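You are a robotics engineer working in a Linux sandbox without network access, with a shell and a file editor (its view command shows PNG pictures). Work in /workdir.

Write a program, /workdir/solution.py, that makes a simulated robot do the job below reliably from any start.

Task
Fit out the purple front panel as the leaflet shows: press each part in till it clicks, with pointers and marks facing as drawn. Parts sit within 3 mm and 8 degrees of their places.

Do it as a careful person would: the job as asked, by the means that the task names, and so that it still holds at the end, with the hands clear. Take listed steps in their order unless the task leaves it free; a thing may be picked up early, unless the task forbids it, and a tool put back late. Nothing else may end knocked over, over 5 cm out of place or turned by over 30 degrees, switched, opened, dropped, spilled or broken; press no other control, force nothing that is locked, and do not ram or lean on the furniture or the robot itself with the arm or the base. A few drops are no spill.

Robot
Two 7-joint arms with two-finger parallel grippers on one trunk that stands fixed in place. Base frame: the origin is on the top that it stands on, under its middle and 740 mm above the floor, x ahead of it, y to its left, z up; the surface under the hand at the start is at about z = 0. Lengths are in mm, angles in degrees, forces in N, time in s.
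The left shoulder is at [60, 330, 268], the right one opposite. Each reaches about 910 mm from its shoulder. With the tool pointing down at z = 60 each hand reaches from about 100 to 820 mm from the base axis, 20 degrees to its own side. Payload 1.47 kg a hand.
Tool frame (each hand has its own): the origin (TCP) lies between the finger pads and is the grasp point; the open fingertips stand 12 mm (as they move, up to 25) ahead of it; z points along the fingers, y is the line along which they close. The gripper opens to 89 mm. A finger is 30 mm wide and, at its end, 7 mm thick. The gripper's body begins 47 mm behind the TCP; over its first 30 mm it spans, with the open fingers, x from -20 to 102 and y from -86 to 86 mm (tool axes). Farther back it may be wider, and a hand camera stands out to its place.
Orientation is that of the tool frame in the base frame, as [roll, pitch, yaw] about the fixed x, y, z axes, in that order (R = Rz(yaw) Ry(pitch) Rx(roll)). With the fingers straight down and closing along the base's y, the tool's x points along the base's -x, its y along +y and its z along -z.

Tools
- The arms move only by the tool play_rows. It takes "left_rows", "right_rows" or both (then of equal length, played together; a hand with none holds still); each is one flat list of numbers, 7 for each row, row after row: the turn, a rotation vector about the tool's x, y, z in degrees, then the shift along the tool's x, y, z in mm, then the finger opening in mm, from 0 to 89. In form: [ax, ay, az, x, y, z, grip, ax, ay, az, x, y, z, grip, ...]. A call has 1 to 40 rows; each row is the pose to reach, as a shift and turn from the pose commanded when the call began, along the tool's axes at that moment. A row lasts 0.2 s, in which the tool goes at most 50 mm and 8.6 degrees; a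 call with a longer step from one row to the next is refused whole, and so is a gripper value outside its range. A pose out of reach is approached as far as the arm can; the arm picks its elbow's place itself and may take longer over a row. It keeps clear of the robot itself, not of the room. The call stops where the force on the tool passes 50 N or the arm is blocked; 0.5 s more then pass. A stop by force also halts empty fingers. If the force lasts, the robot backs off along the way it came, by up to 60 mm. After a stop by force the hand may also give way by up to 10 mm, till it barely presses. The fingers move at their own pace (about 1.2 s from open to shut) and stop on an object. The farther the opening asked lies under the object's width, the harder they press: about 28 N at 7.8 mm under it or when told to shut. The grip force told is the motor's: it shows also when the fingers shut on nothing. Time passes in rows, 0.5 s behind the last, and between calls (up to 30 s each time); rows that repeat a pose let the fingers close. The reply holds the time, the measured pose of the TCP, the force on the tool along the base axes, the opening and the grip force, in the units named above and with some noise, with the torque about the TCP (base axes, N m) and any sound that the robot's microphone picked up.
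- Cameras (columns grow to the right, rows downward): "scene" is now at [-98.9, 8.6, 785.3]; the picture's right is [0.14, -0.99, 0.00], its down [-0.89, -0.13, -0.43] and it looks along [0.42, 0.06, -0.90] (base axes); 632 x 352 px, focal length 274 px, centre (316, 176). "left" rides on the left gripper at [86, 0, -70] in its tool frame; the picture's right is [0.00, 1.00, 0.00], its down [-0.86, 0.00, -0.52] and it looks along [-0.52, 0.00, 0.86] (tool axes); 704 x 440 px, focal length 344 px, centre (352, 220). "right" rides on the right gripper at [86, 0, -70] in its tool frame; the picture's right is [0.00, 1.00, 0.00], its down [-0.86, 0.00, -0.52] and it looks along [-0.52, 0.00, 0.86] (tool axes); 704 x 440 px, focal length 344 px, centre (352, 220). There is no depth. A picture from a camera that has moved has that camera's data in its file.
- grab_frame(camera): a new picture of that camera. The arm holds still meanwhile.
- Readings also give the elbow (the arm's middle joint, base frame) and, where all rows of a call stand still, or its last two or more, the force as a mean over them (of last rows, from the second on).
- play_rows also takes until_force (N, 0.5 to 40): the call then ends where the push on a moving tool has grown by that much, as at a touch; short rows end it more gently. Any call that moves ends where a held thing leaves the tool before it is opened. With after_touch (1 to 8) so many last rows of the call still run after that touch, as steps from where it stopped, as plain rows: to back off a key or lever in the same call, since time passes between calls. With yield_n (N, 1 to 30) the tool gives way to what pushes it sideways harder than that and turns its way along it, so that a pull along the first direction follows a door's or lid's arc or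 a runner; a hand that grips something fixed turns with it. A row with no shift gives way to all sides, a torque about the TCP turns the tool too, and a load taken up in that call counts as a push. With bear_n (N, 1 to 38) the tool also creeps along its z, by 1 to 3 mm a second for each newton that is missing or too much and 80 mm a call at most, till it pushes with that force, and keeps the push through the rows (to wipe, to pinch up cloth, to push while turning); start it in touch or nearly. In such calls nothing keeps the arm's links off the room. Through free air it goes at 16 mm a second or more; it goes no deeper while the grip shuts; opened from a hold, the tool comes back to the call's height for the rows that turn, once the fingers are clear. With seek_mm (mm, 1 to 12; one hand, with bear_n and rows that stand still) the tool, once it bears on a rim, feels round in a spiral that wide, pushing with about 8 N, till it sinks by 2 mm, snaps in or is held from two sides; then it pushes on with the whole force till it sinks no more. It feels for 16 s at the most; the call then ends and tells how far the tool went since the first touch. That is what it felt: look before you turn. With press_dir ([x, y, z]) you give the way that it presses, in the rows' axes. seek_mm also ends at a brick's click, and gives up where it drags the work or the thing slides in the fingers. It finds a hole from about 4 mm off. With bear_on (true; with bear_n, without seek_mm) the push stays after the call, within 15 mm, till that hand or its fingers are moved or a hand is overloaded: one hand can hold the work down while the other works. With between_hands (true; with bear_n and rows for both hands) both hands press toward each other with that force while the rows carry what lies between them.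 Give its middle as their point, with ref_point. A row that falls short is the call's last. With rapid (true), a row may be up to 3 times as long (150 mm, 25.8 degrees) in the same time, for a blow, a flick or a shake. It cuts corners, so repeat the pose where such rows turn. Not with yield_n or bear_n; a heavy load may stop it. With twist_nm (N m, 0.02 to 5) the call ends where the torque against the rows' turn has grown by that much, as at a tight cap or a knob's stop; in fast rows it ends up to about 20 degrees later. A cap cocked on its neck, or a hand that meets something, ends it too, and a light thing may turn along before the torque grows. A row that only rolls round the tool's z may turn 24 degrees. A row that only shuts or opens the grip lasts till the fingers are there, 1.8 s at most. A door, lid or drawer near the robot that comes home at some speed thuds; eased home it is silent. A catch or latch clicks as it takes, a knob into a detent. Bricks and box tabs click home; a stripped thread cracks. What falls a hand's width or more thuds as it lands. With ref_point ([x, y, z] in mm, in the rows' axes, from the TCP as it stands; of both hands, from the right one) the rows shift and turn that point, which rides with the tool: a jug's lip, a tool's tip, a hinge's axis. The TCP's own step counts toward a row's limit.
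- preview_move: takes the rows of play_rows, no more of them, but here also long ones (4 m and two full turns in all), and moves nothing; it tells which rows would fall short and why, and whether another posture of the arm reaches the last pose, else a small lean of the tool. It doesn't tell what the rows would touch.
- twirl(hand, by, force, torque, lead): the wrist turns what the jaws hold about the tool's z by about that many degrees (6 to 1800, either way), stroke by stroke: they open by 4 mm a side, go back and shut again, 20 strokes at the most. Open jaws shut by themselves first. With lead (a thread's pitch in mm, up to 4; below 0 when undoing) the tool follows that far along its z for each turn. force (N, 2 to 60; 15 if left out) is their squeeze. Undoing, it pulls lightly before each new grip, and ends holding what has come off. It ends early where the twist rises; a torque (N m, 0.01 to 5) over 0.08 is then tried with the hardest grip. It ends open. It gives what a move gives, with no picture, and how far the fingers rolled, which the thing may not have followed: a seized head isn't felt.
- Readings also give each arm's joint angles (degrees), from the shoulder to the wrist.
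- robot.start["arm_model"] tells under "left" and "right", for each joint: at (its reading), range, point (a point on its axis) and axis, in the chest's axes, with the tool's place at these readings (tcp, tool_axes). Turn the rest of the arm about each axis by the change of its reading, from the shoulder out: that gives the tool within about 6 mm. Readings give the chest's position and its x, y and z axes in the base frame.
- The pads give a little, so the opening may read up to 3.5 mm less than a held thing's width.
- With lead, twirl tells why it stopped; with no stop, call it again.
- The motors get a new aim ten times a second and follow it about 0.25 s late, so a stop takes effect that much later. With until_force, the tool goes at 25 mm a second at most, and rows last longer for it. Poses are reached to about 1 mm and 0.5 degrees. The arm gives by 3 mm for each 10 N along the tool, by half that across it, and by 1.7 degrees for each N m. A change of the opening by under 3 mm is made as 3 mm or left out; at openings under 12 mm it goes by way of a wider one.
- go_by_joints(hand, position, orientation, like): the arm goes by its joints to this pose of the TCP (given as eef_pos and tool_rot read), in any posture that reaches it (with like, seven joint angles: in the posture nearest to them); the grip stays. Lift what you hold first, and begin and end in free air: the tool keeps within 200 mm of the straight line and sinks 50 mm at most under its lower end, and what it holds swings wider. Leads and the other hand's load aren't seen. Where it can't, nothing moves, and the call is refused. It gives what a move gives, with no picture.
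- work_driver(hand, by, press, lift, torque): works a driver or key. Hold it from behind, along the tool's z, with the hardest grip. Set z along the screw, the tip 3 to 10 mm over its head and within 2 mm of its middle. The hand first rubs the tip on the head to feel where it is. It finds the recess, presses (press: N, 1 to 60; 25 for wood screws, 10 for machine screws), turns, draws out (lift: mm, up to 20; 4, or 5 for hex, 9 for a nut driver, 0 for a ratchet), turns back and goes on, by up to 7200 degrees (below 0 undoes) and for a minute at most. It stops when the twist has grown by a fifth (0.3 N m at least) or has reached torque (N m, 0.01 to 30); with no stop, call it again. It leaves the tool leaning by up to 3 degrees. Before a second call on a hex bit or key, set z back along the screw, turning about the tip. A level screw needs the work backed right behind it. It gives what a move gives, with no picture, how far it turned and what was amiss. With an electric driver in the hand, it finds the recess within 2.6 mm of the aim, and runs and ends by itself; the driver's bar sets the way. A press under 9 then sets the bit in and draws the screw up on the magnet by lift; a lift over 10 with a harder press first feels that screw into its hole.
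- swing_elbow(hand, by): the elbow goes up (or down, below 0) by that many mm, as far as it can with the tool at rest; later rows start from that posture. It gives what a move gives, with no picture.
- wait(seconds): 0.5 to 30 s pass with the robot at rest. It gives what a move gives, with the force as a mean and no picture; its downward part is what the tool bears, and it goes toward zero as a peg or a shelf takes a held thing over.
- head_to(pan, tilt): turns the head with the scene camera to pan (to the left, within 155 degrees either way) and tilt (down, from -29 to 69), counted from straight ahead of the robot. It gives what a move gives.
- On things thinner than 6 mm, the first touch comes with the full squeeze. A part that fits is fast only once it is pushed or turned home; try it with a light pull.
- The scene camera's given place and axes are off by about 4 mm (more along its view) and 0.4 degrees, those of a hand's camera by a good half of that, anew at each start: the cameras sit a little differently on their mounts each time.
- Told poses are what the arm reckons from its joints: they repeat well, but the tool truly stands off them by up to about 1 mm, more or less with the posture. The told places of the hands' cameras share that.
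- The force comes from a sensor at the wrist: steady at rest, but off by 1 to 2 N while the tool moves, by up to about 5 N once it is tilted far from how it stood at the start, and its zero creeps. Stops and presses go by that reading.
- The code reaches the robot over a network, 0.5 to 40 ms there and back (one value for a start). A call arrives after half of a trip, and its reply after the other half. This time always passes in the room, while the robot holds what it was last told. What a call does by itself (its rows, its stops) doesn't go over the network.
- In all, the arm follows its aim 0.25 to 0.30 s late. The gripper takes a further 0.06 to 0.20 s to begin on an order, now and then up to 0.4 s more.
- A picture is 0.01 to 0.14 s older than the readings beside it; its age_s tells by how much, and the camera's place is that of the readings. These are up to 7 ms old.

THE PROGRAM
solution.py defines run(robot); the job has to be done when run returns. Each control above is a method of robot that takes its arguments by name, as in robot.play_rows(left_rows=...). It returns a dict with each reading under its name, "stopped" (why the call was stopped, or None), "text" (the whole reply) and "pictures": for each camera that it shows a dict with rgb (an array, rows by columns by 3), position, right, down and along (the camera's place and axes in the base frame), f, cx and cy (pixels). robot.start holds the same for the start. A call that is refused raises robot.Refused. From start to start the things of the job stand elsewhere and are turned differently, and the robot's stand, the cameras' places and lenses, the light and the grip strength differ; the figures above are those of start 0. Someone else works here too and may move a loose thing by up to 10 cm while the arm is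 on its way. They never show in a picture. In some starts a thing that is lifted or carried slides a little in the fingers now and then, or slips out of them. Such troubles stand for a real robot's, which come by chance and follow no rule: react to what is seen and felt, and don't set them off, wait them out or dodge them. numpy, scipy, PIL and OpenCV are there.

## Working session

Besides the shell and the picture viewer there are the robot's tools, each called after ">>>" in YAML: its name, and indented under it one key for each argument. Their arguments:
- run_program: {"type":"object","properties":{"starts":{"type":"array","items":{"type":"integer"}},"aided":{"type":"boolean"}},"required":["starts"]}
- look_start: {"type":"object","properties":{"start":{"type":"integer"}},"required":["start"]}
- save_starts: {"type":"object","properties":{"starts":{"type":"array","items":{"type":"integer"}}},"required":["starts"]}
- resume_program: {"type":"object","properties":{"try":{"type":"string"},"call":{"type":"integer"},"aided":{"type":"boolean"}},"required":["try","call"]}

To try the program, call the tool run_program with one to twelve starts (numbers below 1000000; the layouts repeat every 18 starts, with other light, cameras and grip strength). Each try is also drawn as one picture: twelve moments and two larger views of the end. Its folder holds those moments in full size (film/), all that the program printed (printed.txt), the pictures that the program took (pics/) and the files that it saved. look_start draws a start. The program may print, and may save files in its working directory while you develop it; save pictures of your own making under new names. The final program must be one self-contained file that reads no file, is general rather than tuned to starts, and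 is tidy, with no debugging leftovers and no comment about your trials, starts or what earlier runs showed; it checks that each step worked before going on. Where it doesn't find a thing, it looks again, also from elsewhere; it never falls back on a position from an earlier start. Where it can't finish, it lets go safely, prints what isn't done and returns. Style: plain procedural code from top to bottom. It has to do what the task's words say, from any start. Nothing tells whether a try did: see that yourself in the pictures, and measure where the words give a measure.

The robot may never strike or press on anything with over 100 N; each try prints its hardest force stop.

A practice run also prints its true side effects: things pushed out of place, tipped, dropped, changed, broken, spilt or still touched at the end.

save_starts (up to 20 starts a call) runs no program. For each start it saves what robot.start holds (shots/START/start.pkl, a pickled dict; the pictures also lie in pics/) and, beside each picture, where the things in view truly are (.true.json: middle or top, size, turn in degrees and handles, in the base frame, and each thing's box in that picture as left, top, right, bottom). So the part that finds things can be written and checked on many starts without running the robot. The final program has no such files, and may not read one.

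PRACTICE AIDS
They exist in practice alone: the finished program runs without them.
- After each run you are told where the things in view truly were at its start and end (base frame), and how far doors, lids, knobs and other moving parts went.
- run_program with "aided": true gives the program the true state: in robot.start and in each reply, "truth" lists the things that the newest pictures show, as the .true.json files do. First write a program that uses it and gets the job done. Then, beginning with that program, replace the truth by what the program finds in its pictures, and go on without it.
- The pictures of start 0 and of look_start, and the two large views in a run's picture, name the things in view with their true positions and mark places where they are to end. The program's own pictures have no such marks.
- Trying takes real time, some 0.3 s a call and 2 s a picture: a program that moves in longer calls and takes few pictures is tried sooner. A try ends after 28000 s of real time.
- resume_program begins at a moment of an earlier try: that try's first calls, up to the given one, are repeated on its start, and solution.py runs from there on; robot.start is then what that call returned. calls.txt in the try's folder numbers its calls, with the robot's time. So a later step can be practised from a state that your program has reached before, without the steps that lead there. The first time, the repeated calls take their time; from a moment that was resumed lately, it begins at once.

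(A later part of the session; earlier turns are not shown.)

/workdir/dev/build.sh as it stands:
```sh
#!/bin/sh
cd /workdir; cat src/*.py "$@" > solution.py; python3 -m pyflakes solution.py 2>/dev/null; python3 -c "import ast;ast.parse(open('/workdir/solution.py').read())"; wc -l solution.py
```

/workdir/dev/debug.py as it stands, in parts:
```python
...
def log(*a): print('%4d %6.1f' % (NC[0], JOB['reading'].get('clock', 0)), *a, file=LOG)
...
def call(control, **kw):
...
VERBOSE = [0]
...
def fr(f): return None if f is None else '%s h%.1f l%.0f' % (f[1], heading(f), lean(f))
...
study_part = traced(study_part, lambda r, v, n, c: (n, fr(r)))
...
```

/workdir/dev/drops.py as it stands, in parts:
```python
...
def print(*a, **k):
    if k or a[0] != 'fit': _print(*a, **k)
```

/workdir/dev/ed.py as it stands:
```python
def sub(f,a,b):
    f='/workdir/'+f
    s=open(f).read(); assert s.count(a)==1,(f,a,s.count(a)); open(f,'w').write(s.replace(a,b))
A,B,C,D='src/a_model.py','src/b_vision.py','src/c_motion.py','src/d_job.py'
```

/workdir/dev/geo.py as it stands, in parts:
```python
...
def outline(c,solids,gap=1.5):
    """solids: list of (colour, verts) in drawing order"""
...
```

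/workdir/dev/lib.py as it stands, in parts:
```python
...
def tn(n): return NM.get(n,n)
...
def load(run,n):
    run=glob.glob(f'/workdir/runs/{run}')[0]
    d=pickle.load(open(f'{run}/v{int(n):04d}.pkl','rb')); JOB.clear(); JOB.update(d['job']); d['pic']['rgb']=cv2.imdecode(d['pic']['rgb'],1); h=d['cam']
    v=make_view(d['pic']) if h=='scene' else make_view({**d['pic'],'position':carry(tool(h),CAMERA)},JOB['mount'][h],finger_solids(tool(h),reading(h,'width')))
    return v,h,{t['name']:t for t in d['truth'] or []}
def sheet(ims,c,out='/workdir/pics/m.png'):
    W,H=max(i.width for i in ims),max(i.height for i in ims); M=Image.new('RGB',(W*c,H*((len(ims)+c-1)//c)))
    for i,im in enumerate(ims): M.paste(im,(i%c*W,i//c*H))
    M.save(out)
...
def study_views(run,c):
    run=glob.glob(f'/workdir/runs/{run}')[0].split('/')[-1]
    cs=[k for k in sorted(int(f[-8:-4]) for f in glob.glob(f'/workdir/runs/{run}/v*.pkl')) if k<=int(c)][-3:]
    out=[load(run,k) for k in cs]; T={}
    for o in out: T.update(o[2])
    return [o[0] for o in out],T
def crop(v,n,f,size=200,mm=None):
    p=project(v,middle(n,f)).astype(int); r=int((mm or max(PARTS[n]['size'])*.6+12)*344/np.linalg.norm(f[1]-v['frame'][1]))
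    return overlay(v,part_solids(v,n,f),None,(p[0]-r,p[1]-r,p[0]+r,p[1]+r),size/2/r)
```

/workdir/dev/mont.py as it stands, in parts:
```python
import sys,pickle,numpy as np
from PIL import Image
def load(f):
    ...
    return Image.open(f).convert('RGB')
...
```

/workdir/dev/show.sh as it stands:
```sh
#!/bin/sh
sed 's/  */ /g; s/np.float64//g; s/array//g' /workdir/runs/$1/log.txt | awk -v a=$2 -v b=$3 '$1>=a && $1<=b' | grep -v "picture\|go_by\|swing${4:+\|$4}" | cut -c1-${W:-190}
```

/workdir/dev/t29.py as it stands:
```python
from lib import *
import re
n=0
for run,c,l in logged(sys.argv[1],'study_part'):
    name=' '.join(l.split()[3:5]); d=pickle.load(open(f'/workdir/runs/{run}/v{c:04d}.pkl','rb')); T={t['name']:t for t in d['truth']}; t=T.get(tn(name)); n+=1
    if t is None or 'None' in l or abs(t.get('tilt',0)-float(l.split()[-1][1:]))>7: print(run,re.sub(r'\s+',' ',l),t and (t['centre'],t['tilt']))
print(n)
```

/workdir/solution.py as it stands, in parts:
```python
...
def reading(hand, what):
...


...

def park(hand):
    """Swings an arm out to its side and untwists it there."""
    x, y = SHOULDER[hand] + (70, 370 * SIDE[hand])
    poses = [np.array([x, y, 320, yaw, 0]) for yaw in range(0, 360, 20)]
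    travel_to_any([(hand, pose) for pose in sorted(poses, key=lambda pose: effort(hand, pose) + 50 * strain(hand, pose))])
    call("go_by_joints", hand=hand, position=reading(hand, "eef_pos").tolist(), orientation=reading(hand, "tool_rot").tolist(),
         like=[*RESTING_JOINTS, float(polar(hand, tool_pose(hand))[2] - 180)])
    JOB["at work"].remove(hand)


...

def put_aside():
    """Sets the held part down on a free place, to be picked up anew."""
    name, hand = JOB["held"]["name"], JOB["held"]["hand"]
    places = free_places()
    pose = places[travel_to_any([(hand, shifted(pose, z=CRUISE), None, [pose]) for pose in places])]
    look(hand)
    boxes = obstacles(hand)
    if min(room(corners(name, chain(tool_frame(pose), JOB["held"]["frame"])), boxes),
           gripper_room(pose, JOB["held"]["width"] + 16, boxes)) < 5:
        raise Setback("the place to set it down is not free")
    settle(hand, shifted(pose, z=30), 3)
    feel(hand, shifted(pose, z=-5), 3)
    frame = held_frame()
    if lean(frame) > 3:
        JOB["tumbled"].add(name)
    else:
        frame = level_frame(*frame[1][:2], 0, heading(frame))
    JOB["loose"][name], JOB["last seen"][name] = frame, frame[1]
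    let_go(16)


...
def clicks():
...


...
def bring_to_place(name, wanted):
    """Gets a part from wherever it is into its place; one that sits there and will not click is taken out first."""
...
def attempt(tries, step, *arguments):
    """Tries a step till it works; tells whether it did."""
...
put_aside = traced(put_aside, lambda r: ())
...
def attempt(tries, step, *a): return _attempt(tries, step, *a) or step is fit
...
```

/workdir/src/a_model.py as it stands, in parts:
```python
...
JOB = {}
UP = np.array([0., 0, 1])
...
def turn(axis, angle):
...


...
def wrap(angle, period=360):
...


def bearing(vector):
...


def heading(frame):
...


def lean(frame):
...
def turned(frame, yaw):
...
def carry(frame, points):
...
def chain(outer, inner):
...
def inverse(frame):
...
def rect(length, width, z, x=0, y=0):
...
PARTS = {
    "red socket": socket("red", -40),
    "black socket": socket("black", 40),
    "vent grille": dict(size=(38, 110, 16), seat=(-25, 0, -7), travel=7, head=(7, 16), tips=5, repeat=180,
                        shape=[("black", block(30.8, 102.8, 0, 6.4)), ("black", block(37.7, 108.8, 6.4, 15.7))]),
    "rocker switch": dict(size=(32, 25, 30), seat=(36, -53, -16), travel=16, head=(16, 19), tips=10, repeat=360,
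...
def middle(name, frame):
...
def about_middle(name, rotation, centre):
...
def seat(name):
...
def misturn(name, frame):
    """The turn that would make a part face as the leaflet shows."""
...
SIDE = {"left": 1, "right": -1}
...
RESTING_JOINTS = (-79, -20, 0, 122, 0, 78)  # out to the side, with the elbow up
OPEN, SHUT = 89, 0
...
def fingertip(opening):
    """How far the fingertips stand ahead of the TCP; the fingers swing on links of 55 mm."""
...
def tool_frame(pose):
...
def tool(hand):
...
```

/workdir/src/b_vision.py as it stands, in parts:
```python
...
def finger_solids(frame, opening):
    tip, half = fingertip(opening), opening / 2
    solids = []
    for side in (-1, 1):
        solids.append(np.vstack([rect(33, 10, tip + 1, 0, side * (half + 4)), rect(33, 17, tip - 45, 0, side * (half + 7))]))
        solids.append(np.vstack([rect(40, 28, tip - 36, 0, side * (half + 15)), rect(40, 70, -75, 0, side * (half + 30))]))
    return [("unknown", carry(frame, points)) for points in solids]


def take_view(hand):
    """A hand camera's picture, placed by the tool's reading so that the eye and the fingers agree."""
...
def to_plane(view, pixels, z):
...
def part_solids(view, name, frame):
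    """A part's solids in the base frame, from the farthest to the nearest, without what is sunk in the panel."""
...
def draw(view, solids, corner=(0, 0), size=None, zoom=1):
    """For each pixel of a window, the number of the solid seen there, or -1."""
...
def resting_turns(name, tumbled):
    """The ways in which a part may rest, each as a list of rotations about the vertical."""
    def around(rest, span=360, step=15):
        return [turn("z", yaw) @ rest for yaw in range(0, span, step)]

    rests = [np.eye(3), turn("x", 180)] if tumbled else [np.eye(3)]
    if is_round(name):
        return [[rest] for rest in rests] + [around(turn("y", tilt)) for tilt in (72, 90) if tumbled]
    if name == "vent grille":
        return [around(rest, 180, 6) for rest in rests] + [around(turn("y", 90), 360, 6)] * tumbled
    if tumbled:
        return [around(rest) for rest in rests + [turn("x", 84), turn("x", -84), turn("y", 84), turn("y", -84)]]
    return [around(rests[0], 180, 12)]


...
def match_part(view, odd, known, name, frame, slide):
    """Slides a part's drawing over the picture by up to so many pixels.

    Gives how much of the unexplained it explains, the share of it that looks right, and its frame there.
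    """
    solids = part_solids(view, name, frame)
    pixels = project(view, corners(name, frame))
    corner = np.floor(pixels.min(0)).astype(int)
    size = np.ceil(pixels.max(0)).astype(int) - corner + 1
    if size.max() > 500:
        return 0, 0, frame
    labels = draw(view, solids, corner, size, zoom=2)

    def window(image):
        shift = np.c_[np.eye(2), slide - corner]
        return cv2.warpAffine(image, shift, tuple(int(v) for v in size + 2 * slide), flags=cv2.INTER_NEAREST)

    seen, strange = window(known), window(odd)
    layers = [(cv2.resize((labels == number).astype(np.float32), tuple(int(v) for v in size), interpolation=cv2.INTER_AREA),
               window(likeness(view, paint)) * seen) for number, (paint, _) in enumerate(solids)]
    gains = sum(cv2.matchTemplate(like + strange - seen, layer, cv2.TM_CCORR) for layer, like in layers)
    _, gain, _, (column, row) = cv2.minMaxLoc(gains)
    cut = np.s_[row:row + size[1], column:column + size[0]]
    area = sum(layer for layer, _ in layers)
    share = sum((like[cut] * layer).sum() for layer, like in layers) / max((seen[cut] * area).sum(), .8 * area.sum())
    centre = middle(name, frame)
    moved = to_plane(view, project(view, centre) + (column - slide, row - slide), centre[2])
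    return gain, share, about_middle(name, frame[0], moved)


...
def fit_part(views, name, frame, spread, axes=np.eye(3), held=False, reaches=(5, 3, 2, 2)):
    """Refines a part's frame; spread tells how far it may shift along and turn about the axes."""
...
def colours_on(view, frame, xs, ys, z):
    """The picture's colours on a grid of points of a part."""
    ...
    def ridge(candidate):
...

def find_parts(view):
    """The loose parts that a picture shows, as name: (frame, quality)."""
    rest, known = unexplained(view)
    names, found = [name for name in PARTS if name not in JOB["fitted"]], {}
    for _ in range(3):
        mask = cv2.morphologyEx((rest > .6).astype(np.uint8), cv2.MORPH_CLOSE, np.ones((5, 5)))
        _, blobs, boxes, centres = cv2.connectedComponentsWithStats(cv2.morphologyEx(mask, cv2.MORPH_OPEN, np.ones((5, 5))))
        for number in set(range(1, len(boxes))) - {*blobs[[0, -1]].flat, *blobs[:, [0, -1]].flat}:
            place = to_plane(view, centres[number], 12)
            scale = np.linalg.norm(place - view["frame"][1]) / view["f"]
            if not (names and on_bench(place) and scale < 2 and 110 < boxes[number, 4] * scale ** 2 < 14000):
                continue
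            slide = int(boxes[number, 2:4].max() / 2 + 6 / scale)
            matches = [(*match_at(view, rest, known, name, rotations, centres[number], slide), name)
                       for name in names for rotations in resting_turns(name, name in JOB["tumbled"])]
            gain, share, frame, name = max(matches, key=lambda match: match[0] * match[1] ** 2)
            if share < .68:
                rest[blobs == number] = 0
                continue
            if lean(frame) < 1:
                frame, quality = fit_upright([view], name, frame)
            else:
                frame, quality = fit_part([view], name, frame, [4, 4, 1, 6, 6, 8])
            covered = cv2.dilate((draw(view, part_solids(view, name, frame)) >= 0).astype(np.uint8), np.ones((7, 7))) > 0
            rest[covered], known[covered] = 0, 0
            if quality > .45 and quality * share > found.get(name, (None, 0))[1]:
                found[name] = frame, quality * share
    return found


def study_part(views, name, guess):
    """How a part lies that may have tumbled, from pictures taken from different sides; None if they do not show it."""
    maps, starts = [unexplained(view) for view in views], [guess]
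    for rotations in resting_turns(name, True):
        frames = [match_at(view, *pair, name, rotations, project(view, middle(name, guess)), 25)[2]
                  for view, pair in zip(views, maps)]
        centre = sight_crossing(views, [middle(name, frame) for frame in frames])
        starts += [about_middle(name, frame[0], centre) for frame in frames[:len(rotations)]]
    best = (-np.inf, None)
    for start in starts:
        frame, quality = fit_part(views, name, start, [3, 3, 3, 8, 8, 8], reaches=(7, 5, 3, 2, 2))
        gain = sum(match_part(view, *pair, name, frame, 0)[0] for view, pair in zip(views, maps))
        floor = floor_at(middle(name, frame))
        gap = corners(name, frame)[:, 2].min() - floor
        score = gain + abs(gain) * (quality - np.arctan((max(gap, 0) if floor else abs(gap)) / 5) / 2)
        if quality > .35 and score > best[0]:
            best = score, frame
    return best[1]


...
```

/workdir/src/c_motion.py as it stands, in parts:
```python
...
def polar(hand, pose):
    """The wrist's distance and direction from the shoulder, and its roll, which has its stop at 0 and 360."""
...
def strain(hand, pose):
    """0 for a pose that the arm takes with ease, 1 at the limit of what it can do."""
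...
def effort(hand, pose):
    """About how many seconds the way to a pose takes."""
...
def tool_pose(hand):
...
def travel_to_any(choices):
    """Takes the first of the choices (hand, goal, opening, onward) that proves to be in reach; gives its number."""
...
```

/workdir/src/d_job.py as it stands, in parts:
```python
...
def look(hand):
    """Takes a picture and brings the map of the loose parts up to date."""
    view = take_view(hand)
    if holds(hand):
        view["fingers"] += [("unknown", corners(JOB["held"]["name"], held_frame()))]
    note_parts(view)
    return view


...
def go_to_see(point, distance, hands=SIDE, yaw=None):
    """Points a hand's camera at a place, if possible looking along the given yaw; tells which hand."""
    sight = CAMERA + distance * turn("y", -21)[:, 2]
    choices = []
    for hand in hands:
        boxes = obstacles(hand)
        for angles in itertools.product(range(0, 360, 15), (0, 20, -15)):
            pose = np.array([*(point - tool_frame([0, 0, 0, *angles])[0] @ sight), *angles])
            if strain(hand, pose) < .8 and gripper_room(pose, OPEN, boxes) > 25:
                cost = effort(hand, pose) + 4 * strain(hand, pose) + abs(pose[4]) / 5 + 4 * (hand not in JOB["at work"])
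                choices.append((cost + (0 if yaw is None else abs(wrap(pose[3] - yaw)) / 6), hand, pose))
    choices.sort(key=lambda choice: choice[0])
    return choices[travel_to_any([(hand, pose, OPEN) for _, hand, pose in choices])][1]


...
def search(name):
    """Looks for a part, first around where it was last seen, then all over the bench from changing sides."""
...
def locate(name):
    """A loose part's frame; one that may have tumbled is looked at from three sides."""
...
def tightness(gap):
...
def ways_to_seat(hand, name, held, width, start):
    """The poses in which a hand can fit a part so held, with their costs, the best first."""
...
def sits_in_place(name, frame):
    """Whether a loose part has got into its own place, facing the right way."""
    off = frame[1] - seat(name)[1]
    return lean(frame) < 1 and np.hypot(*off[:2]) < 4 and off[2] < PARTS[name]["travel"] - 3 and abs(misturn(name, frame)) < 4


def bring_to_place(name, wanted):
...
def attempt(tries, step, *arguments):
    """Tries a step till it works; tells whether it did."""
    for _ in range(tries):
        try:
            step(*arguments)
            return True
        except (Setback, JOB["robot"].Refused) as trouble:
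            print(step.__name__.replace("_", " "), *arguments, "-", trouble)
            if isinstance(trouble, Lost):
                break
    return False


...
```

```bash
cd /workdir/dev && cat > u.py <<'E'
from ed import *
sub(B,"max((seen[cut] * area).sum(), .8 * area.sum())","max((seen[cut] * area).sum(), .8 * area.sum(), 1)")
sub(B,'''            gain, share, frame, name = max(matches, key=lambda match: match[0] * match[1] ** 2)
''','''            gain, share, frame, name = max(matches, key=lambda match: credit(*match))
''')
sub(B,'''def find_parts(view):''','''def credit(gain, share, frame, name):
    """How much speaks for a match; a part that is already known to be there is preferred."""
    known = name in JOB["loose"] and np.linalg.norm(middle(name, frame) - middle(name, JOB["loose"][name])) < 8
    return gain * share ** 2 * (1.3 if known else 1)


def find_parts(view):''')
sub(B,'''        if quality > .35 and score > best[0]:
''','''        off = frame[1] - seat(name)[1]
        too_deep = np.hypot(*off[:2]) < 6 and off[2] < -2.5
        if quality > .35 and score > best[0] and not too_deep:
''')
sub(D,'''    return lean(frame) < 1 and np.hypot(*off[:2]) < 4 and off[2] < PARTS[name]["travel"] - 3 and abs(misturn(name, frame)) < 4
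''','''    inside = np.hypot(*off[:2]) < 4 and -2.5 < off[2] < PARTS[name]["travel"] - 3
    return inside and lean(frame) < 1 and abs(misturn(name, frame)) < 4
''')
E
python3 u.py; python3 t29.py '018*'; grep -n "vent grille" ../runs/018*/log.txt | grep "study_part\|RAISED" | cut -c1-200
```

```text
018_start19  527 693.2 study_part green lamp [ 421.3 -134.4 10.7] h-102.7 l94  ([426.0, -122.0, 10.0], 86)
018_start20  193 264.3 study_part vent grille [221.4 -94.6 31.8] h0.1 l9  ([220.0, -95.0, 40.0], 0)
018_start20  903 1185.2 study_part red cap [ 164.8 -133.2 46.7] h0.3 l4  ([165.0, -134.0, 57.0], 19)
018_start21  295 380.3 study_part vent grille None  ([328.0, 21.0, 30.0], 26)
018_start21  888 1129.6 study_part small knob [421.5 181.4 19. ] h0.0 l178  ([351.0, 38.0, 10.0], 90)
018_start21  921 1178.3 study_part small knob [307.1 125.6 18.1] h3.6 l175  ([351.0, 38.0, 10.0], 90)
018_start21 1101 1403.5 study_part red cap [ 267.5 -137.5 38.4] h0.5 l1  ([267.0, -134.0, 60.0], 70)
018_start21 1125 1428.1 study_part red cap [ 267.5 -137.4 39.6] h-0.7 l3  ([267.0, -134.0, 60.0], 70)
018_start22  591 759.2 study_part green lamp [302. 270.7 12.6] h-91.3 l98  ([305.0, 284.0, 10.0], 90)
018_start22  805 996.0 study_part red cap [265.9 66.4 46.5] h-0.0 l12  ([268.0, 66.0, 57.0], 20)
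98
../runs/018_start19/log.txt:183: 199  265.5   study_part vent grille [328.8  24.   38.1] h11.1 l2
../runs/018_start20/log.txt:165: 193  264.3   study_part vent grille [221.4 -94.6  31.8] h0.1 l9
../runs/018_start20/log.txt:191: 222  316.6   study_part vent grille [286.  245.6   0.4] h10.4 l0
../runs/018_start20/log.txt:217: 248  349.2   study_part vent grille [297.2 325.2  -0.1] h12.3 l4
../runs/018_start21/log.txt:263: 295  380.3   study_part vent grille None
../runs/018_start21/log.txt:274: 307  393.9   study_part vent grille [328.2  18.8  16.4] h153.4 l19
../runs/018_start21/log.txt:299: 336  437.0   study_part vent grille [264.8 203.2   0.5] h168.6 l3
../runs/018_start22/log.txt:224: 247  334.0   study_part vent grille [302.5 256.5   1. ] h5.1 l6
```

```bash
cd /workdir/dev && W=170 ./show.sh 018_start21 850 925 "travel\|play_" | head -40; cat > t31.py <<'E'
from lib import *
for run,c,name in [('018_start21',295,'vent grille'),('018_start21',307,'vent grille'),('018_start20',193,'vent grille'),('018_start21',1101,'red cap'),('018_start21',1125,'red cap'),('018_start20',903,'red cap'),('018_start22',805,'red cap')]:
    views,T=study_views(run,c); t=time.time()
    f=study_part(views,name,JOB['loose'][name]); print(run,c,name,f and (middle(name,f),heading(f),lean(f)),T[tn(name)]['centre'],T[tn(name)].get('tilt'),round(time.time()-t,1))
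E
python3 t31.py
```

```text
 860 1098.6 study_part small knob [305.4 85.4 0.2] h1.3 l0
 860 1098.6 plan_grips small knob 361 [[(9.840897867882616), 'right', ([305.4, 85.4, 29. , 15. , 0. ]), 20, 36, True, (-0.0013778394782646476)]]
 864 1102.7 find_parts small knob [305.1 85.1 -0. ] h-159.3 l0 q0.82;
 864 1102.7 track_part small knob [305. 85.1 0. ] h-159.3 l0
 866 1104.1 find_parts small knob [305.2 85.2 -0. ] h-160.7 l0 q0.85;
 866 1104.1 track_part small knob [305.2 85.2 0. ] h-160.7 l0
 871 1108.8 pick_up small knob True [305.2 85.2 0. ] h-159.6 l0 in hand [-0.3 -0.2 28.8] w 19.9 27.8
 874 1113.7 fit RAISED Setback('DROPway')
 878 1117.2 find_parts small knob [413.9 179.1 10.4] h-96.4 l90 q0.66;
 888 1129.6 study_part small knob [421.5 181.4 19. ] h0.0 l178
 888 1129.6 plan_grips small knob 316 [[(51.578301753770624), 'left', ([408.8, 174. , 30.9, 30. , -20. ]), 20, 36, False, np.int64(68)]]
 897 1147.6 find_parts black cap [421.9 182.4 0. ] h-0.0 l0 q0.99;
 897 1147.6 track_part small knob [421.4 182.1 19.1] h0.5 l178
 899 1149.0 find_parts small knob [420.9 181.8 19.5] h-0.8 l174 q0.52;
 899 1149.0 track_part small knob [421.9 182.4 19.2] h0.3 l177
 902 1153.2 pick_up small knob False [421.6 182.8 19.2] h0.3 l177 in hand [-10.5 0. 15.8] w 20.9 27.9
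 902 1153.2 fit RAISED Setback('it needs another grip')
 905 1157.0 find_parts large knob [108.4 -92.4 0. ] h-95.1 l0 q0.88; red cap [ 312.4 -313.1 0. ] h-0.9 l0 q0.86; small knob [ 338.1 -129.3 48.7] h0.1 l92 q0.76;
 909 1164.6 put_aside
 921 1178.3 study_part small knob [307.1 125.6 18.1] h3.6 l175
 921 1178.3 plan_grips small knob 379 [[(51.93952920739526), 'left', ([317.2, 115.8, 30.8, 135. , -20. ]), 20, 36, False, np.int64(68)]]
 925 1185.2 find_parts
 925 1185.2 track_part small knob [308.3 122.6 18.1] h3.6 l175
018_start21 295 vent grille None [328.0, 21.0, 30.0] 26 2.1
018_start21 307 vent grille (array([328.13,  21.32,  24.02]), np.float64(153.43835781403806), np.float64(18.681434098777633)) [328.0, 21.0, 30.0] 26 2.1
018_start20 193 vent grille (array([220.18, -94.62,  39.67]), np.float64(0.12768456260294495), np.float64(8.8883958851333)) [220.0, -95.0, 40.0] 0 2.1
018_start21 1101 red cap (array([ 267.72, -137.42,   56.26]), np.float64(123.30152473151585), np.float64(65.31823808819408)) [267.0, -134.0, 60.0] 70 0.8
018_start21 1125 red cap (array([ 267.17, -136.45,   51.88]), np.float64(-0.4486526509061095), np.float64(2.6262216154431224)) [267.0, -134.0, 60.0] 70 0.7
018_start20 903 red cap (array([ 164.54, -132.45,   56.7 ]), np.float64(0.2781621282274755), np.float64(4.466304941676067)) [165.0, -134.0, 57.0] 19 0.7
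018_start22 805 red cap (array([267.87,  67.01,  56.33]), np.float64(-0.00044622384755299034), np.float64(11.913019199437835)) [268.0, 66.0, 57.0] 20 0.8
```

```bash
cd /workdir/dev && cat > u.py <<'E'
from ed import *
sub(B,'''        return [around(rest, 180, 6) for rest in rests] + [around(turn("y", 90), 360, 6)] * tumbled
''','''        tilts = (turn("x", 18), turn("y", 40), turn("y", 90)) if tumbled else ()
        return [around(rest, 180, 6) for rest in rests] + [around(tilt, 360, 6) for tilt in tilts]
''')
E
python3 u.py; python3 t31.py; cat > t32.py <<'E'
from lib import *
ims=[]
for run,c,name in [('018_start21',295,'vent grille'),('018_start21',307,'vent grille'),('018_start21',1125,'red cap')]:
    views,T=study_views(run,c)
    f=study_part(views,name,JOB['loose'][name]) or JOB['loose'][name]
    ims+=[crop(v,name,f,330) for v in views]
sheet(ims,3)
v,h,T=load('018_start21',878); print({k:(f[1],lean(f),q) for k,(f,q) in find_parts(v).items()})
E
python3 t32.py
```

```text
018_start21 295 vent grille (array([328.65,  21.95,  30.92]), np.float64(155.8502154138731), np.float64(26.43712454313499)) [328.0, 21.0, 30.0] 26 4.0
018_start21 307 vent grille (array([328.73,  22.13,  30.36]), np.float64(155.6335916458163), np.float64(26.115901387514526)) [328.0, 21.0, 30.0] 26 3.8
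018_start20 193 vent grille (array([220.18, -94.62,  39.67]), np.float64(0.12768456260294495), np.float64(8.8883958851333)) [220.0, -95.0, 40.0] 0 3.8
018_start21 1101 red cap (array([ 267.72, -137.42,   56.26]), np.float64(123.30152473151585), np.float64(65.31823808819408)) [267.0, -134.0, 60.0] 70 0.7
018_start21 1125 red cap (array([ 267.17, -136.45,   51.88]), np.float64(-0.4486526509061095), np.float64(2.6262216154431224)) [267.0, -134.0, 60.0] 70 0.7
018_start20 903 red cap (array([ 164.54, -132.45,   56.7 ]), np.float64(0.2781621282274755), np.float64(4.466304941676067)) [165.0, -134.0, 57.0] 19 0.7
018_start22 805 red cap (array([267.87,  67.01,  56.33]), np.float64(-0.00044622384755299034), np.float64(11.913019199437835)) [268.0, 66.0, 57.0] 20 0.7
{'small knob': (array([351.07,  37.23,  18.97]), np.float64(172.12826023878236), np.float64(0.4897235613551942)), 'black cap': (array([421.74, 181.41,   0.  ]), np.float64(7.15847327047316e-05), np.float64(0.9853611809185895))}
```

View /workdir/pics/m.png

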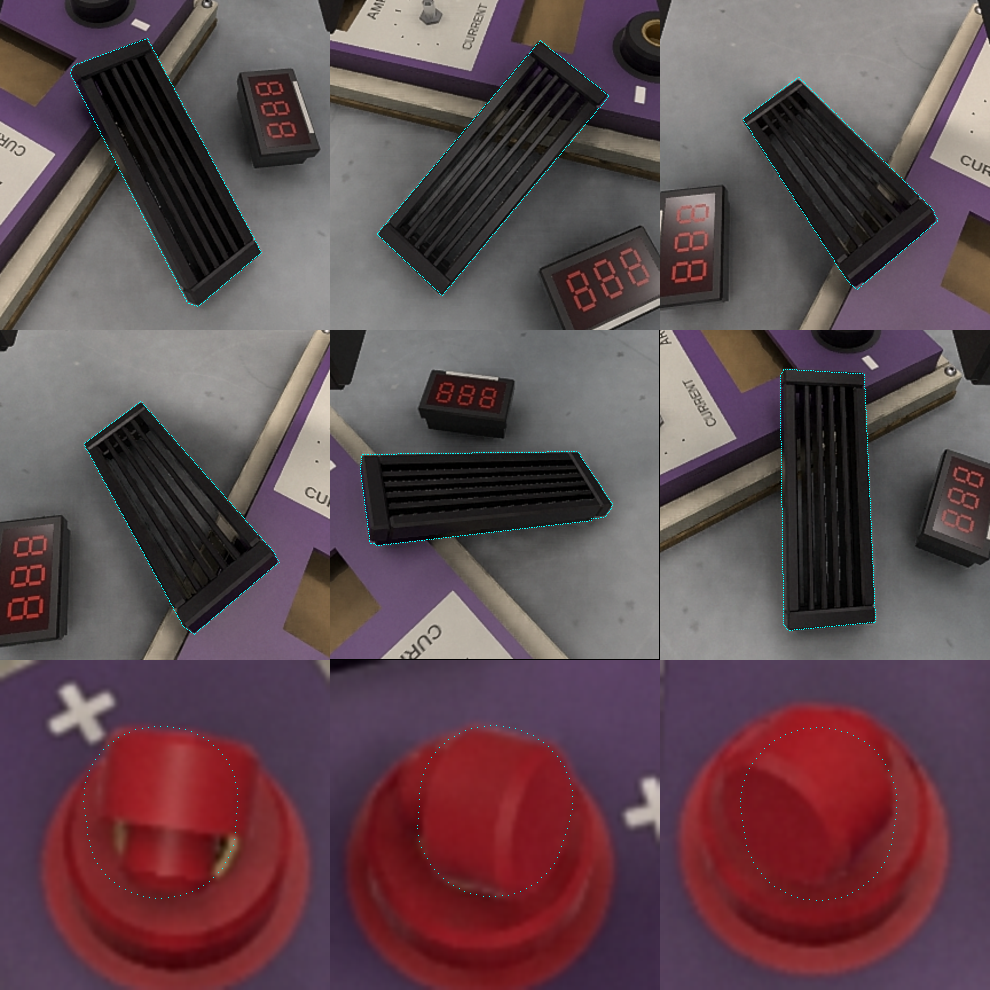

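```bash
cd /workdir && grep -h "did not get there\|no hand has" runs/01[4-8]*/log.txt | grep " fit " | cut -c1-150; python3 - <<'E'
import glob,re,numpy as np
Q=[]
for f in sorted(glob.glob('/workdir/runs/01[4-8]*/log.txt')):
    bad=[]
    for l in open(f):
        m=re.search(r"travel (\w+) \[([^\]]*)\] q \[([^\]]*)\]",l)
        if m:
            q=np.array(m[3].split(),float);Q.append(q)
            if abs(q[2])>70: bad.append((int(l.split()[0]),m[1][0],int(q[2])))
    if bad: print(f.split('/')[-2],bad)
Q=np.array(Q);print(len(Q));print(np.percentile(Q,[0,1,5,50,95,99,100],axis=0).round())
E
```

```text
 228  297.2   fit RAISED OutOfReach('no hand has the room and the reach for it')
 237  301.1   fit RAISED OutOfReach('no hand has the room and the reach for it')
 246  304.9   fit RAISED OutOfReach('no hand has the room and the reach for it')
 255  308.9   fit RAISED OutOfReach('no hand has the room and the reach for it')
 264  312.8   fit RAISED OutOfReach('no hand has the room and the reach for it')
 273  316.7   fit RAISED OutOfReach('no hand has the room and the reach for it')
 282  320.6   fit RAISED OutOfReach('no hand has the room and the reach for it')
 291  324.6   fit RAISED OutOfReach('no hand has the room and the reach for it')
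 300  328.7   fit RAISED OutOfReach('no hand has the room and the reach for it')
 309  332.7   fit RAISED OutOfReach('no hand has the room and the reach for it')
 318  336.9   fit RAISED OutOfReach('no hand has the room and the reach for it')
 236  302.9   fit RAISED OutOfReach('no hand has the room and the reach for it')
 355  465.5   fit RAISED OutOfReach('no hand has the room and the reach for it')
 348  441.6   fit RAISED OutOfReach('no hand has the room and the reach for it')
 359  455.6   fit RAISED OutOfReach('no hand has the room and the reach for it')
 376  477.9   fit RAISED OutOfReach('no hand has the room and the reach for it')
 386  487.6   fit RAISED OutOfReach('no hand has the room and the reach for it')
 396  502.4   fit RAISED OutOfReach('no hand has the room and the reach for it')
 412  526.3   fit RAISED OutOfReach('no hand has the room and the reach for it')
 423  541.0   fit RAISED OutOfReach('no hand has the room and the reach for it')
 433  551.0   fit RAISED OutOfReach('no hand has the room and the reach for it')
 444  565.3   fit RAISED OutOfReach('no hand has the room and the reach for it')
 456  580.6   fit RAISED OutOfReach('no hand has the room and the reach for it')
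 466  590.6   fit RAISED OutOfReach('no hand has the room and the reach for it')
 446  585.0   fit RAISED Setback('the left arm did not get there (out of reach)')
014_start3 [(13, 'l', 120), (17, 'l', 130), (20, 'l', 108), (307, 'r', 74)]
014_start4 [(31, 'r', 128), (35, 'r', 144), (38, 'r', 129), (42, 'r', 164), (46, 'r', 143), (55, 'r', 151), (70, 'r', 125)]
014_start5 [(12, 'l', 78), (16, 'l', 81), (20, 'l', 78), (265, 'r', -75)]
014_start6 [(9, 'l', 73)]
014_start7 [(30, 'r', 76), (37, 'r', 76), (67, 'r', 83), (266, 'r', -122)]
016_start10 [(30, 'r', 76), (200, 'l', 140), (210, 'l', 130), (220, 'l', 152), (229, 'l', 152), (245, 'l', 126), (391, 'l', -113)]
016_start11 [(19, 'l', 72), (29, 'r', 77), (36, 'r', 76), (293, 'l', 153), (302, 'l', 164), (311, 'l', 148), (327, 'l', 127), (336, 'l', 138), (352, 'l', 125)]
016_start12 [(30, 'r', 76), (68, 'r', 110), (77, 'r', 104)]
016_start13 [(15, 'l', 71)]
016_start14 [(12, 'l', 140), (15, 'l', 121), (19, 'l', 149), (22, 'l', 152), (26, 'l', 125)]
016_start15 [(30, 'r', 78)]
016_start16 [(29, 'r', 76)]
016_start17 [(34, 'r', 84), (38, 'r', 79), (130, 'r', 165), (140, 'r', 113), (159, 'r', 157), (169, 'r', 148), (179, 'r', 141), (188, 'r', 124), (196, 'r', 121), (206, 'r', 168), (219, 'r', 132), (223, 'r', 162), (228, 'r', 126)]
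016_start18 [(19, 'l', 72), (29, 'r', 76), (129, 'r', 102), (139, 'r', 129), (149, 'r', 119), (158, 'r', 125), (173, 'l', 133), (182, 'l', 131), (192, 'l', 124)]
016_start9 [(30, 'r', 76), (38, 'r', 71), (375, 'l', 132), (378, 'l', 132), (382, 'l', 145), (385, 'l', 131), (388, 'l', 131), (392, 'l', 152), (395, 'l', 127), (398, 'l', 129), (402, 'l', 135), (407, 'l', 125)]
018_start19 [(28, 'r', 76), (36, 'r', 71), (246, 'r', 108), (449, 'l', 161), (456, 'l', 153), (465, 'l', 148), (479, 'l', 152), (489, 'l', 167), (498, 'l', 125), (512, 'r', 90)]
018_start20 [(11, 'l', 79), (15, 'l', 88), (19, 'l', 81), (413, 'l', 116), (417, 'l', 148), (422, 'l', 148), (426, 'l', 152), (435, 'l', 73), (444, 'l', 162), (447, 'l', 153), (450, 'l', 155), (457, 'l', 150), (468, 'l', 129), (479, 'l', 126), (489, 'l', 125), (581, 'r', -90), (608, 'r', -97), (690, 'r', -100), (721, 'r', -100)]
018_start21 [(12, 'l', 126), (16, 'l', 138), (19, 'l', 120), (23, 'l', 167), (27, 'l', 125), (371, 'r', 111), (383, 'r', 114), (387, 'r', 126), (391, 'r', 142), (395, 'r', 142), (399, 'r', 152), (403, 'r', 136), (412, 'r', 135), (418, 'r', 138), (421, 'r', 126), (424, 'r', 108), (429, 'r', 101), (433, 'r', 133), (443, 'r', 149), (451, 'r', 111), (455, 'r', 116), (459, 'r', 101), (464, 'r', 128), (473, 'r', 154), (481, 'r', 110), (485, 'r', 125), (488, 'r', 108), (492, 'r', 123), (501, 'r', 131), (512, 'r', 128), (521, 'r', 126), (546, 'l', 83), (564, 'l', 112), (591, 'l', 118), (1361, 'r', 132), (1370, 'r', 166), (1378, 'r', 146), (1381, 'r', 140), (1384, 'r', 145), (1388, 'r', 145), (1400, 'r', 138), (1413, 'r', 125)]
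018_start22 [(30, 'r', 123), (34, 'r', 138), (37, 'r', 119), (41, 'r', 162), (45, 'r', 140), (55, 'r', 148), (59, 'r', 146), (62, 'r', 147), (65, 'r', 143), (68, 'r', 146), (71, 'r', 134), (75, 'r', 125), (350, 'l', 95), (602, 'l', 89), (916, 'l', 91)]
1585
[[-175.  -92. -122.   70. -118.  -67. -175.]
 [-137.  -58.  -48.   93.  -50.   33. -151.]
 [ -86.  -51.  -33.  112.  -22.   38. -133.]
 [   4.  -19.   17.  140.    0.   52.   -4.]
 [  60.   24.  127.  170.   23.   83.  134.]
 [  82.   51.  153.  174.   44.   96.  153.]
 [ 169.   86.  168.  176.  152.  136.  175.]]
```

```bash
cd /workdir/dev && cat > u.py <<'E'
from ed import *
sub(D,'''        put_aside()
    if clicks() < wanted:
        bring_to_place(name, wanted)
''','''        put_aside()
    for hand in [hand for hand in JOB["at work"] if is_twisted(hand)]:
        attempt(1, park, hand)
    if clicks() < wanted:
        bring_to_place(name, wanted)
''')
sub(C,'''def park(hand):''','''def is_twisted(hand):
    """Whether the upper arm or the forearm has wound itself towards its stop."""
    return abs(reading(hand, "joint angles")[[2, 4]]).max() > 100


def park(hand):''')
E
python3 u.py; cd ..; dev/build.sh; awk 'length>125' solution.py | wc -l; awk 'length>120' solution.py | wc -l; python3 - <<'E'
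import ast,re
s=open('/workdir/solution.py').read(); t=ast.parse(s)
names=[n.name for n in t.body if isinstance(n,(ast.FunctionDef,ast.ClassDef))]
for n in t.body:
    if isinstance(n,ast.Assign):
        for x in ast.walk(n.targets[0]):
            if isinstance(x,ast.Name): names.append(x.id)
print([n for n in names if len(re.findall(r'\b'+n+r'\b',s))<2])
E
awk 'length>120 {print FILENAME": "FNR": "$0}' src/*.py
```

```text
1584 solution.py
3
19
['run']
src/b_vision.py: 30:         solids.append(np.vstack([rect(33, 10, tip + 1, 0, side * (half + 4)), rect(33, 17, tip - 45, 0, side * (half + 7))]))
src/b_vision.py: 31:         solids.append(np.vstack([rect(40, 28, tip - 36, 0, side * (half + 15)), rect(40, 70, -75, 0, side * (half + 30))]))
src/b_vision.py: 358:     layers = [(cv2.resize((labels == number).astype(np.float32), tuple(int(v) for v in size), interpolation=cv2.INTER_AREA),
src/b_vision.py: 375:         matches.append(match_part(view, odd, known, name, about_middle(name, rotation, to_plane(view, pixel, height)), slide))
src/b_vision.py: 414:         return np.median(colours_on(view, candidate, [-13.6, -13.1, -12.6], range(-12, 13, 2), 22.5)[..., 1], axis=1).max()
src/b_vision.py: 428:     frame = max((turned(frame, yaw) for yaw in range(0, 360, 4)), key=lambda candidate: ridge(candidate)[:, 8:13].mean())
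src/b_vision.py: 465:         _, blobs, boxes, centres = cv2.connectedComponentsWithStats(cv2.morphologyEx(mask, cv2.MORPH_OPEN, np.ones((5, 5))))
src/b_vision.py: 482:             covered = cv2.dilate((draw(view, part_solids(view, name, frame)) >= 0).astype(np.uint8), np.ones((7, 7))) > 0
src/c_motion.py: 108:     rows = np.r_[0, np.cumsum(np.maximum(np.linalg.norm(moves[:, :3], axis=1) / step, np.hypot(*moves[:, 3:].T) / 8) + 1e-6)]
src/c_motion.py: 225:     return sum(hand == other and np.abs([*(pose - old)[:3] / 3, *wrap(pose - old)[3:]]).max() < 16 for other, old in earlier)
src/c_motion.py: 258:     travel_to_any([(hand, pose) for pose in sorted(poses, key=lambda pose: effort(hand, pose) + 50 * strain(hand, pose))])
src/c_motion.py: 259:     call("go_by_joints", hand=hand, position=reading(hand, "eef_pos").tolist(), orientation=reading(hand, "tool_rot").tolist(),
src/d_job.py: 190:     """The possible grips, the best first: to fit the part, else to stand it elsewhere, else only to lay it elsewhere."""
src/d_job.py: 199:         ways = pose[4] == 0 and lean(frame) < 1 and ways_to_seat(hand, name, chain(inverse(tool_frame(pose)), frame), width, pose)
src/d_job.py: 218:         pose = np.r_[(*centre[:2], points[:, 2].max()) - carry(tool_frame([0, 0, 0, *angles]), fingertip(SHUT) * UP), angles]
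src/d_job.py: 221:             cost = tightness(gap) + 8 * strain(hand, pose) + abs(pose[4]) / 3 + abs(wrap(pose[3] - bearing(way), 180)) / 15
src/d_job.py: 285:         fits = [fit_part([view], name, start, [2, 1, .05, .05, .05, 2], axes, True, (7, 4, 3, 2, 2)) for start in starts]
src/d_job.py: 288:     JOB["held"] = dict(name=name, hand=hand, frame=chain(inverse(tool(hand)), frame), width=plan["width"], pitch=plan["end"])
src/d_job.py: 392:             choices.append((effort(hand, pose) + 3 * strain(hand, pose) + 20 * (hand not in JOB["at work"]), hand, pose))
```

```bash
cd /workdir/dev && cat > u.py <<'E'
from ed import *
sub(B,'''    solids = []
    for side in (-1, 1):
        solids.append(np.vstack([rect(33, 10, tip + 1, 0, side * (half + 4)), rect(33, 17, tip - 45, 0, side * (half + 7))]))
        solids.append(np.vstack([rect(40, 28, tip - 36, 0, side * (half + 15)), rect(40, 70, -75, 0, side * (half + 30))]))
    return [("unknown", carry(frame, points)) for points in solids]
''','''    pad = np.vstack([rect(33, 10, tip + 1, 0, half + 4), rect(33, 17, tip - 45, 0, half + 7)])
    link = np.vstack([rect(40, 28, tip - 36, 0, half + 15), rect(40, 70, -75, 0, half + 30)])
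    return [("unknown", carry(frame, points * (1, side, 1))) for side in (-1, 1) for points in (pad, link)]
''')
sub(B,'''    layers = [(cv2.resize((labels == number).astype(np.float32), tuple(int(v) for v in size), interpolation=cv2.INTER_AREA),
''','''    layers = [(cv2.resize((labels == number).astype(np.float32), size.tolist(), interpolation=cv2.INTER_AREA),
''')
sub(B,"tuple(int(v) for v in size + 2 * slide)","(size + 2 * slide).tolist()")
sub(B,'''        matches.append(match_part(view, odd, known, name, about_middle(name, rotation, to_plane(view, pixel, height)), slide))
''','''        frame = about_middle(name, rotation, to_plane(view, pixel, height))
        matches.append(match_part(view, odd, known, name, frame, slide))
''')
sub(B,'''        return np.median(colours_on(view, candidate, [-13.6, -13.1, -12.6], range(-12, 13, 2), 22.5)[..., 1], axis=1).max()
''','''        strips = colours_on(view, candidate, [-13.6, -13.1, -12.6], range(-12, 13, 2), 22.5)
        return np.median(strips[..., 1], axis=1).max()
''')
sub(B,'''    frame = max((turned(frame, yaw) for yaw in range(0, 360, 4)), key=lambda candidate: ridge(candidate)[:, 8:13].mean())
''','''    candidates = [turned(frame, yaw) for yaw in range(0, 360, 4)]
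    frame = max(candidates, key=lambda candidate: ridge(candidate)[:, 8:13].mean())
''')
sub(B,'''        _, blobs, boxes, centres = cv2.connectedComponentsWithStats(cv2.morphologyEx(mask, cv2.MORPH_OPEN, np.ones((5, 5))))
''','''        mask = cv2.morphologyEx(mask, cv2.MORPH_OPEN, np.ones((5, 5)))
        _, blobs, boxes, centres = cv2.connectedComponentsWithStats(mask)
''')
sub(B,'''            covered = cv2.dilate((draw(view, part_solids(view, name, frame)) >= 0).astype(np.uint8), np.ones((7, 7))) > 0
''','''            outline = draw(view, part_solids(view, name, frame)) >= 0
            covered = cv2.dilate(outline.astype(np.uint8), np.ones((7, 7))) > 0
''')
sub(C,'''    rows = np.r_[0, np.cumsum(np.maximum(np.linalg.norm(moves[:, :3], axis=1) / step, np.hypot(*moves[:, 3:].T) / 8) + 1e-6)]
''','''    lengths = np.maximum(np.linalg.norm(moves[:, :3], axis=1) / step, np.hypot(*moves[:, 3:].T) / 8)
    rows = np.r_[0, np.cumsum(lengths + 1e-6)]
''')
sub(C,'''    return sum(hand == other and np.abs([*(pose - old)[:3] / 3, *wrap(pose - old)[3:]]).max() < 16 for other, old in earlier)
''','''    gaps = [pose - old for other, old in earlier if other == hand]
    return sum(abs(gap[:3]).max() < 48 and abs(wrap(gap[3:])).max() < 16 for gap in gaps)
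''')
sub(C,'''    travel_to_any([(hand, pose) for pose in sorted(poses, key=lambda pose: effort(hand, pose) + 50 * strain(hand, pose))])
    call("go_by_joints", hand=hand, position=reading(hand, "eef_pos").tolist(), orientation=reading(hand, "tool_rot").tolist(),
         like=[*RESTING_JOINTS, float(polar(hand, tool_pose(hand))[2] - 180)])
''','''    poses.sort(key=lambda pose: effort(hand, pose) + 50 * strain(hand, pose))
    travel_to_any([(hand, pose) for pose in poses])
    call("go_by_joints", hand=hand, like=[*RESTING_JOINTS, float(polar(hand, tool_pose(hand))[2] - 180)],
         position=reading(hand, "eef_pos").tolist(), orientation=reading(hand, "tool_rot").tolist())
''')
sub(D,'''    """The possible grips, the best first: to fit the part, else to stand it elsewhere, else only to lay it elsewhere."""
''','''    """The possible grips, the best first: to fit the part, else to stand it elsewhere, else only to move it."""
''')
sub(D,'''        ways = pose[4] == 0 and lean(frame) < 1 and ways_to_seat(hand, name, chain(inverse(tool_frame(pose)), frame), width, pose)
''','''        held = chain(inverse(tool_frame(pose)), frame)
        ways = ways_to_seat(hand, name, held, width, pose) if pose[4] == 0 and lean(frame) < 1 else []
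''')
sub(D,'''    choices = []
    for hand, *angles in itertools.product(SIDE, range(0, 360, 15), (0, -25, 25, 45)):
        pose = np.r_[(*centre[:2], points[:, 2].max()) - carry(tool_frame([0, 0, 0, *angles]), fingertip(SHUT) * UP), angles]
''','''    choices, top = [], np.array([*centre[:2], points[:, 2].max()])
    for hand, *angles in itertools.product(SIDE, range(0, 360, 15), (0, -25, 25, 45)):
        pose = np.r_[top - carry(tool_frame([0, 0, 0, *angles]), fingertip(SHUT) * UP), angles]
''')
sub(D,'''            cost = tightness(gap) + 8 * strain(hand, pose) + abs(pose[4]) / 3 + abs(wrap(pose[3] - bearing(way), 180)) / 15
            choices.append((cost, hand, pose))
''','''            askew = abs(wrap(pose[3] - bearing(way), 180))
            choices.append((tightness(gap) + 8 * strain(hand, pose) + abs(pose[4]) / 3 + askew / 15, hand, pose))
''')
sub(D,'''        view = take_view(hand)
        starts = [frame, turned(frame, 180)] if name == "rocker switch" else [frame]
        fits = [fit_part([view], name, start, [2, 1, .05, .05, .05, 2], axes, True, (7, 4, 3, 2, 2)) for start in starts]
''','''        view, spread = take_view(hand), [2, 1, .05, .05, .05, 2]
        starts = [frame, turned(frame, 180)] if name == "rocker switch" else [frame]
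        fits = [fit_part([view], name, start, spread, axes, True, (7, 4, 3, 2, 2)) for start in starts]
''')
sub(D,'''    JOB["held"] = dict(name=name, hand=hand, frame=chain(inverse(tool(hand)), frame), width=plan["width"], pitch=plan["end"])
''','''    JOB["held"] = dict(name=name, hand=hand, width=plan["width"], pitch=plan["end"],
                       frame=chain(inverse(tool(hand)), frame))
''')
sub(D,'''        except (Setback, JOB["robot"].Refused) as trouble:''','''        except (Setback, JOB["robot"].Refused, ValueError, cv2.error) as trouble:''')
E
python3 u.py; cat > drag.py <<'E'


# ======================= DEV ONLY: tries drag_free
def run(robot):
    JOB.clear()
    JOB.update({"robot": robot, "reading": robot.start, "heard": {"snap": 0, "pop": 0}, "held": None,
                "at work": set(), "grip": dict.fromkeys(SIDE, OPEN), "mount": dict.fromkeys(SIDE, np.zeros(6)),
                "loose": {}, "last seen": {}, "tumbled": set(), "grips tried": [], "pressed": set(), "fitted": []})
    ready = (all(attempt(3, park, hand) for hand in SIDE) and attempt(2, find_workplace)
             and all(attempt(3, calibrate, hand) for hand in SIDE))
    for name in ("vent grille", "amp meter", "red socket", "rocker switch", "large knob"):
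        f = locate(name); VERBOSE[0] = 1; t = time.process_time()
        attempt(1, drag_free, name, f); VERBOSE[0] = 0
        log('cpu', time.process_time() - t)
        try: g = locate(name); log('DRAGGED', name, fr(f), '->', fr(g))
        except Setback as e: log('X', e)
E
cd ..; dev/build.sh dev/debug.py dev/drag.py; awk 'length>120' src/*.py | wc -l
```

```text
1655 solution.py
1
```

>>> run_program:
  starts: [23]
  aided: true

```text
start 23: the program ran to its end; ended at 265 s after 158 calls; force stops 0; side effects: none; picture: runs/019_start23/film.png
truly, at the start (base frame, mm): black cable socket middle [351.0, 282.0, 16.0], turned -49.0 degrees; red cable socket middle [355.0, -226.0, 16.0], turned -53.0 degrees; red dust cap middle [31.0, -152.0, 10.0], turned 106.0 degrees; green pilot lamp middle [281.0, -345.0, 14.0], turned 156.0 degrees; large knob middle [112.0, 2.0, 9.0], turned -46.0 degrees; small knob middle [240.0, -393.0, 9.0], turned -174.0 degrees; rocker switch middle [258.0, -208.0, 15.0], turned 164.0 degrees; amp meter middle [354.0, 192.0, 12.0], turned 16.0 degrees; vent grille middle [66.0, 199.0, 8.0], turned 47.0 degrees; front panel middle [295.0, -45.0, 30.0], turned -90.0 degrees; leaflet middle [576.0, -65.0, 133.0], turned -90.0 degrees
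truly, at the end (base frame, mm): black cable socket middle [351.0, 282.0, 16.0], turned -49.0 degrees; black dust cap middle [108.0, -109.0, 10.0], turned 144.0 degrees; red cable socket middle [346.0, -206.0, 15.0], turned -18.0 degrees; red dust cap middle [31.0, -152.0, 10.0], turned 106.0 degrees; green pilot lamp middle [281.0, -345.0, 14.0], turned 156.0 degrees; yellow pilot lamp middle [91.0, -54.0, 14.0], turned 138.0 degrees; large knob middle [112.0, 3.0, 9.0], turned -46.0 degrees; small knob middle [240.0, -393.0, 9.0], turned -174.0 degrees; rocker switch middle [259.0, -208.0, 15.0], turned 162.0 degrees; amp meter middle [352.0, 192.0, 12.0], turned 17.0 degrees; vent grille middle [65.0, 199.0, 8.0], turned 47.0 degrees; front panel middle [295.0, -45.0, 30.0], turned -90.0 degrees
```

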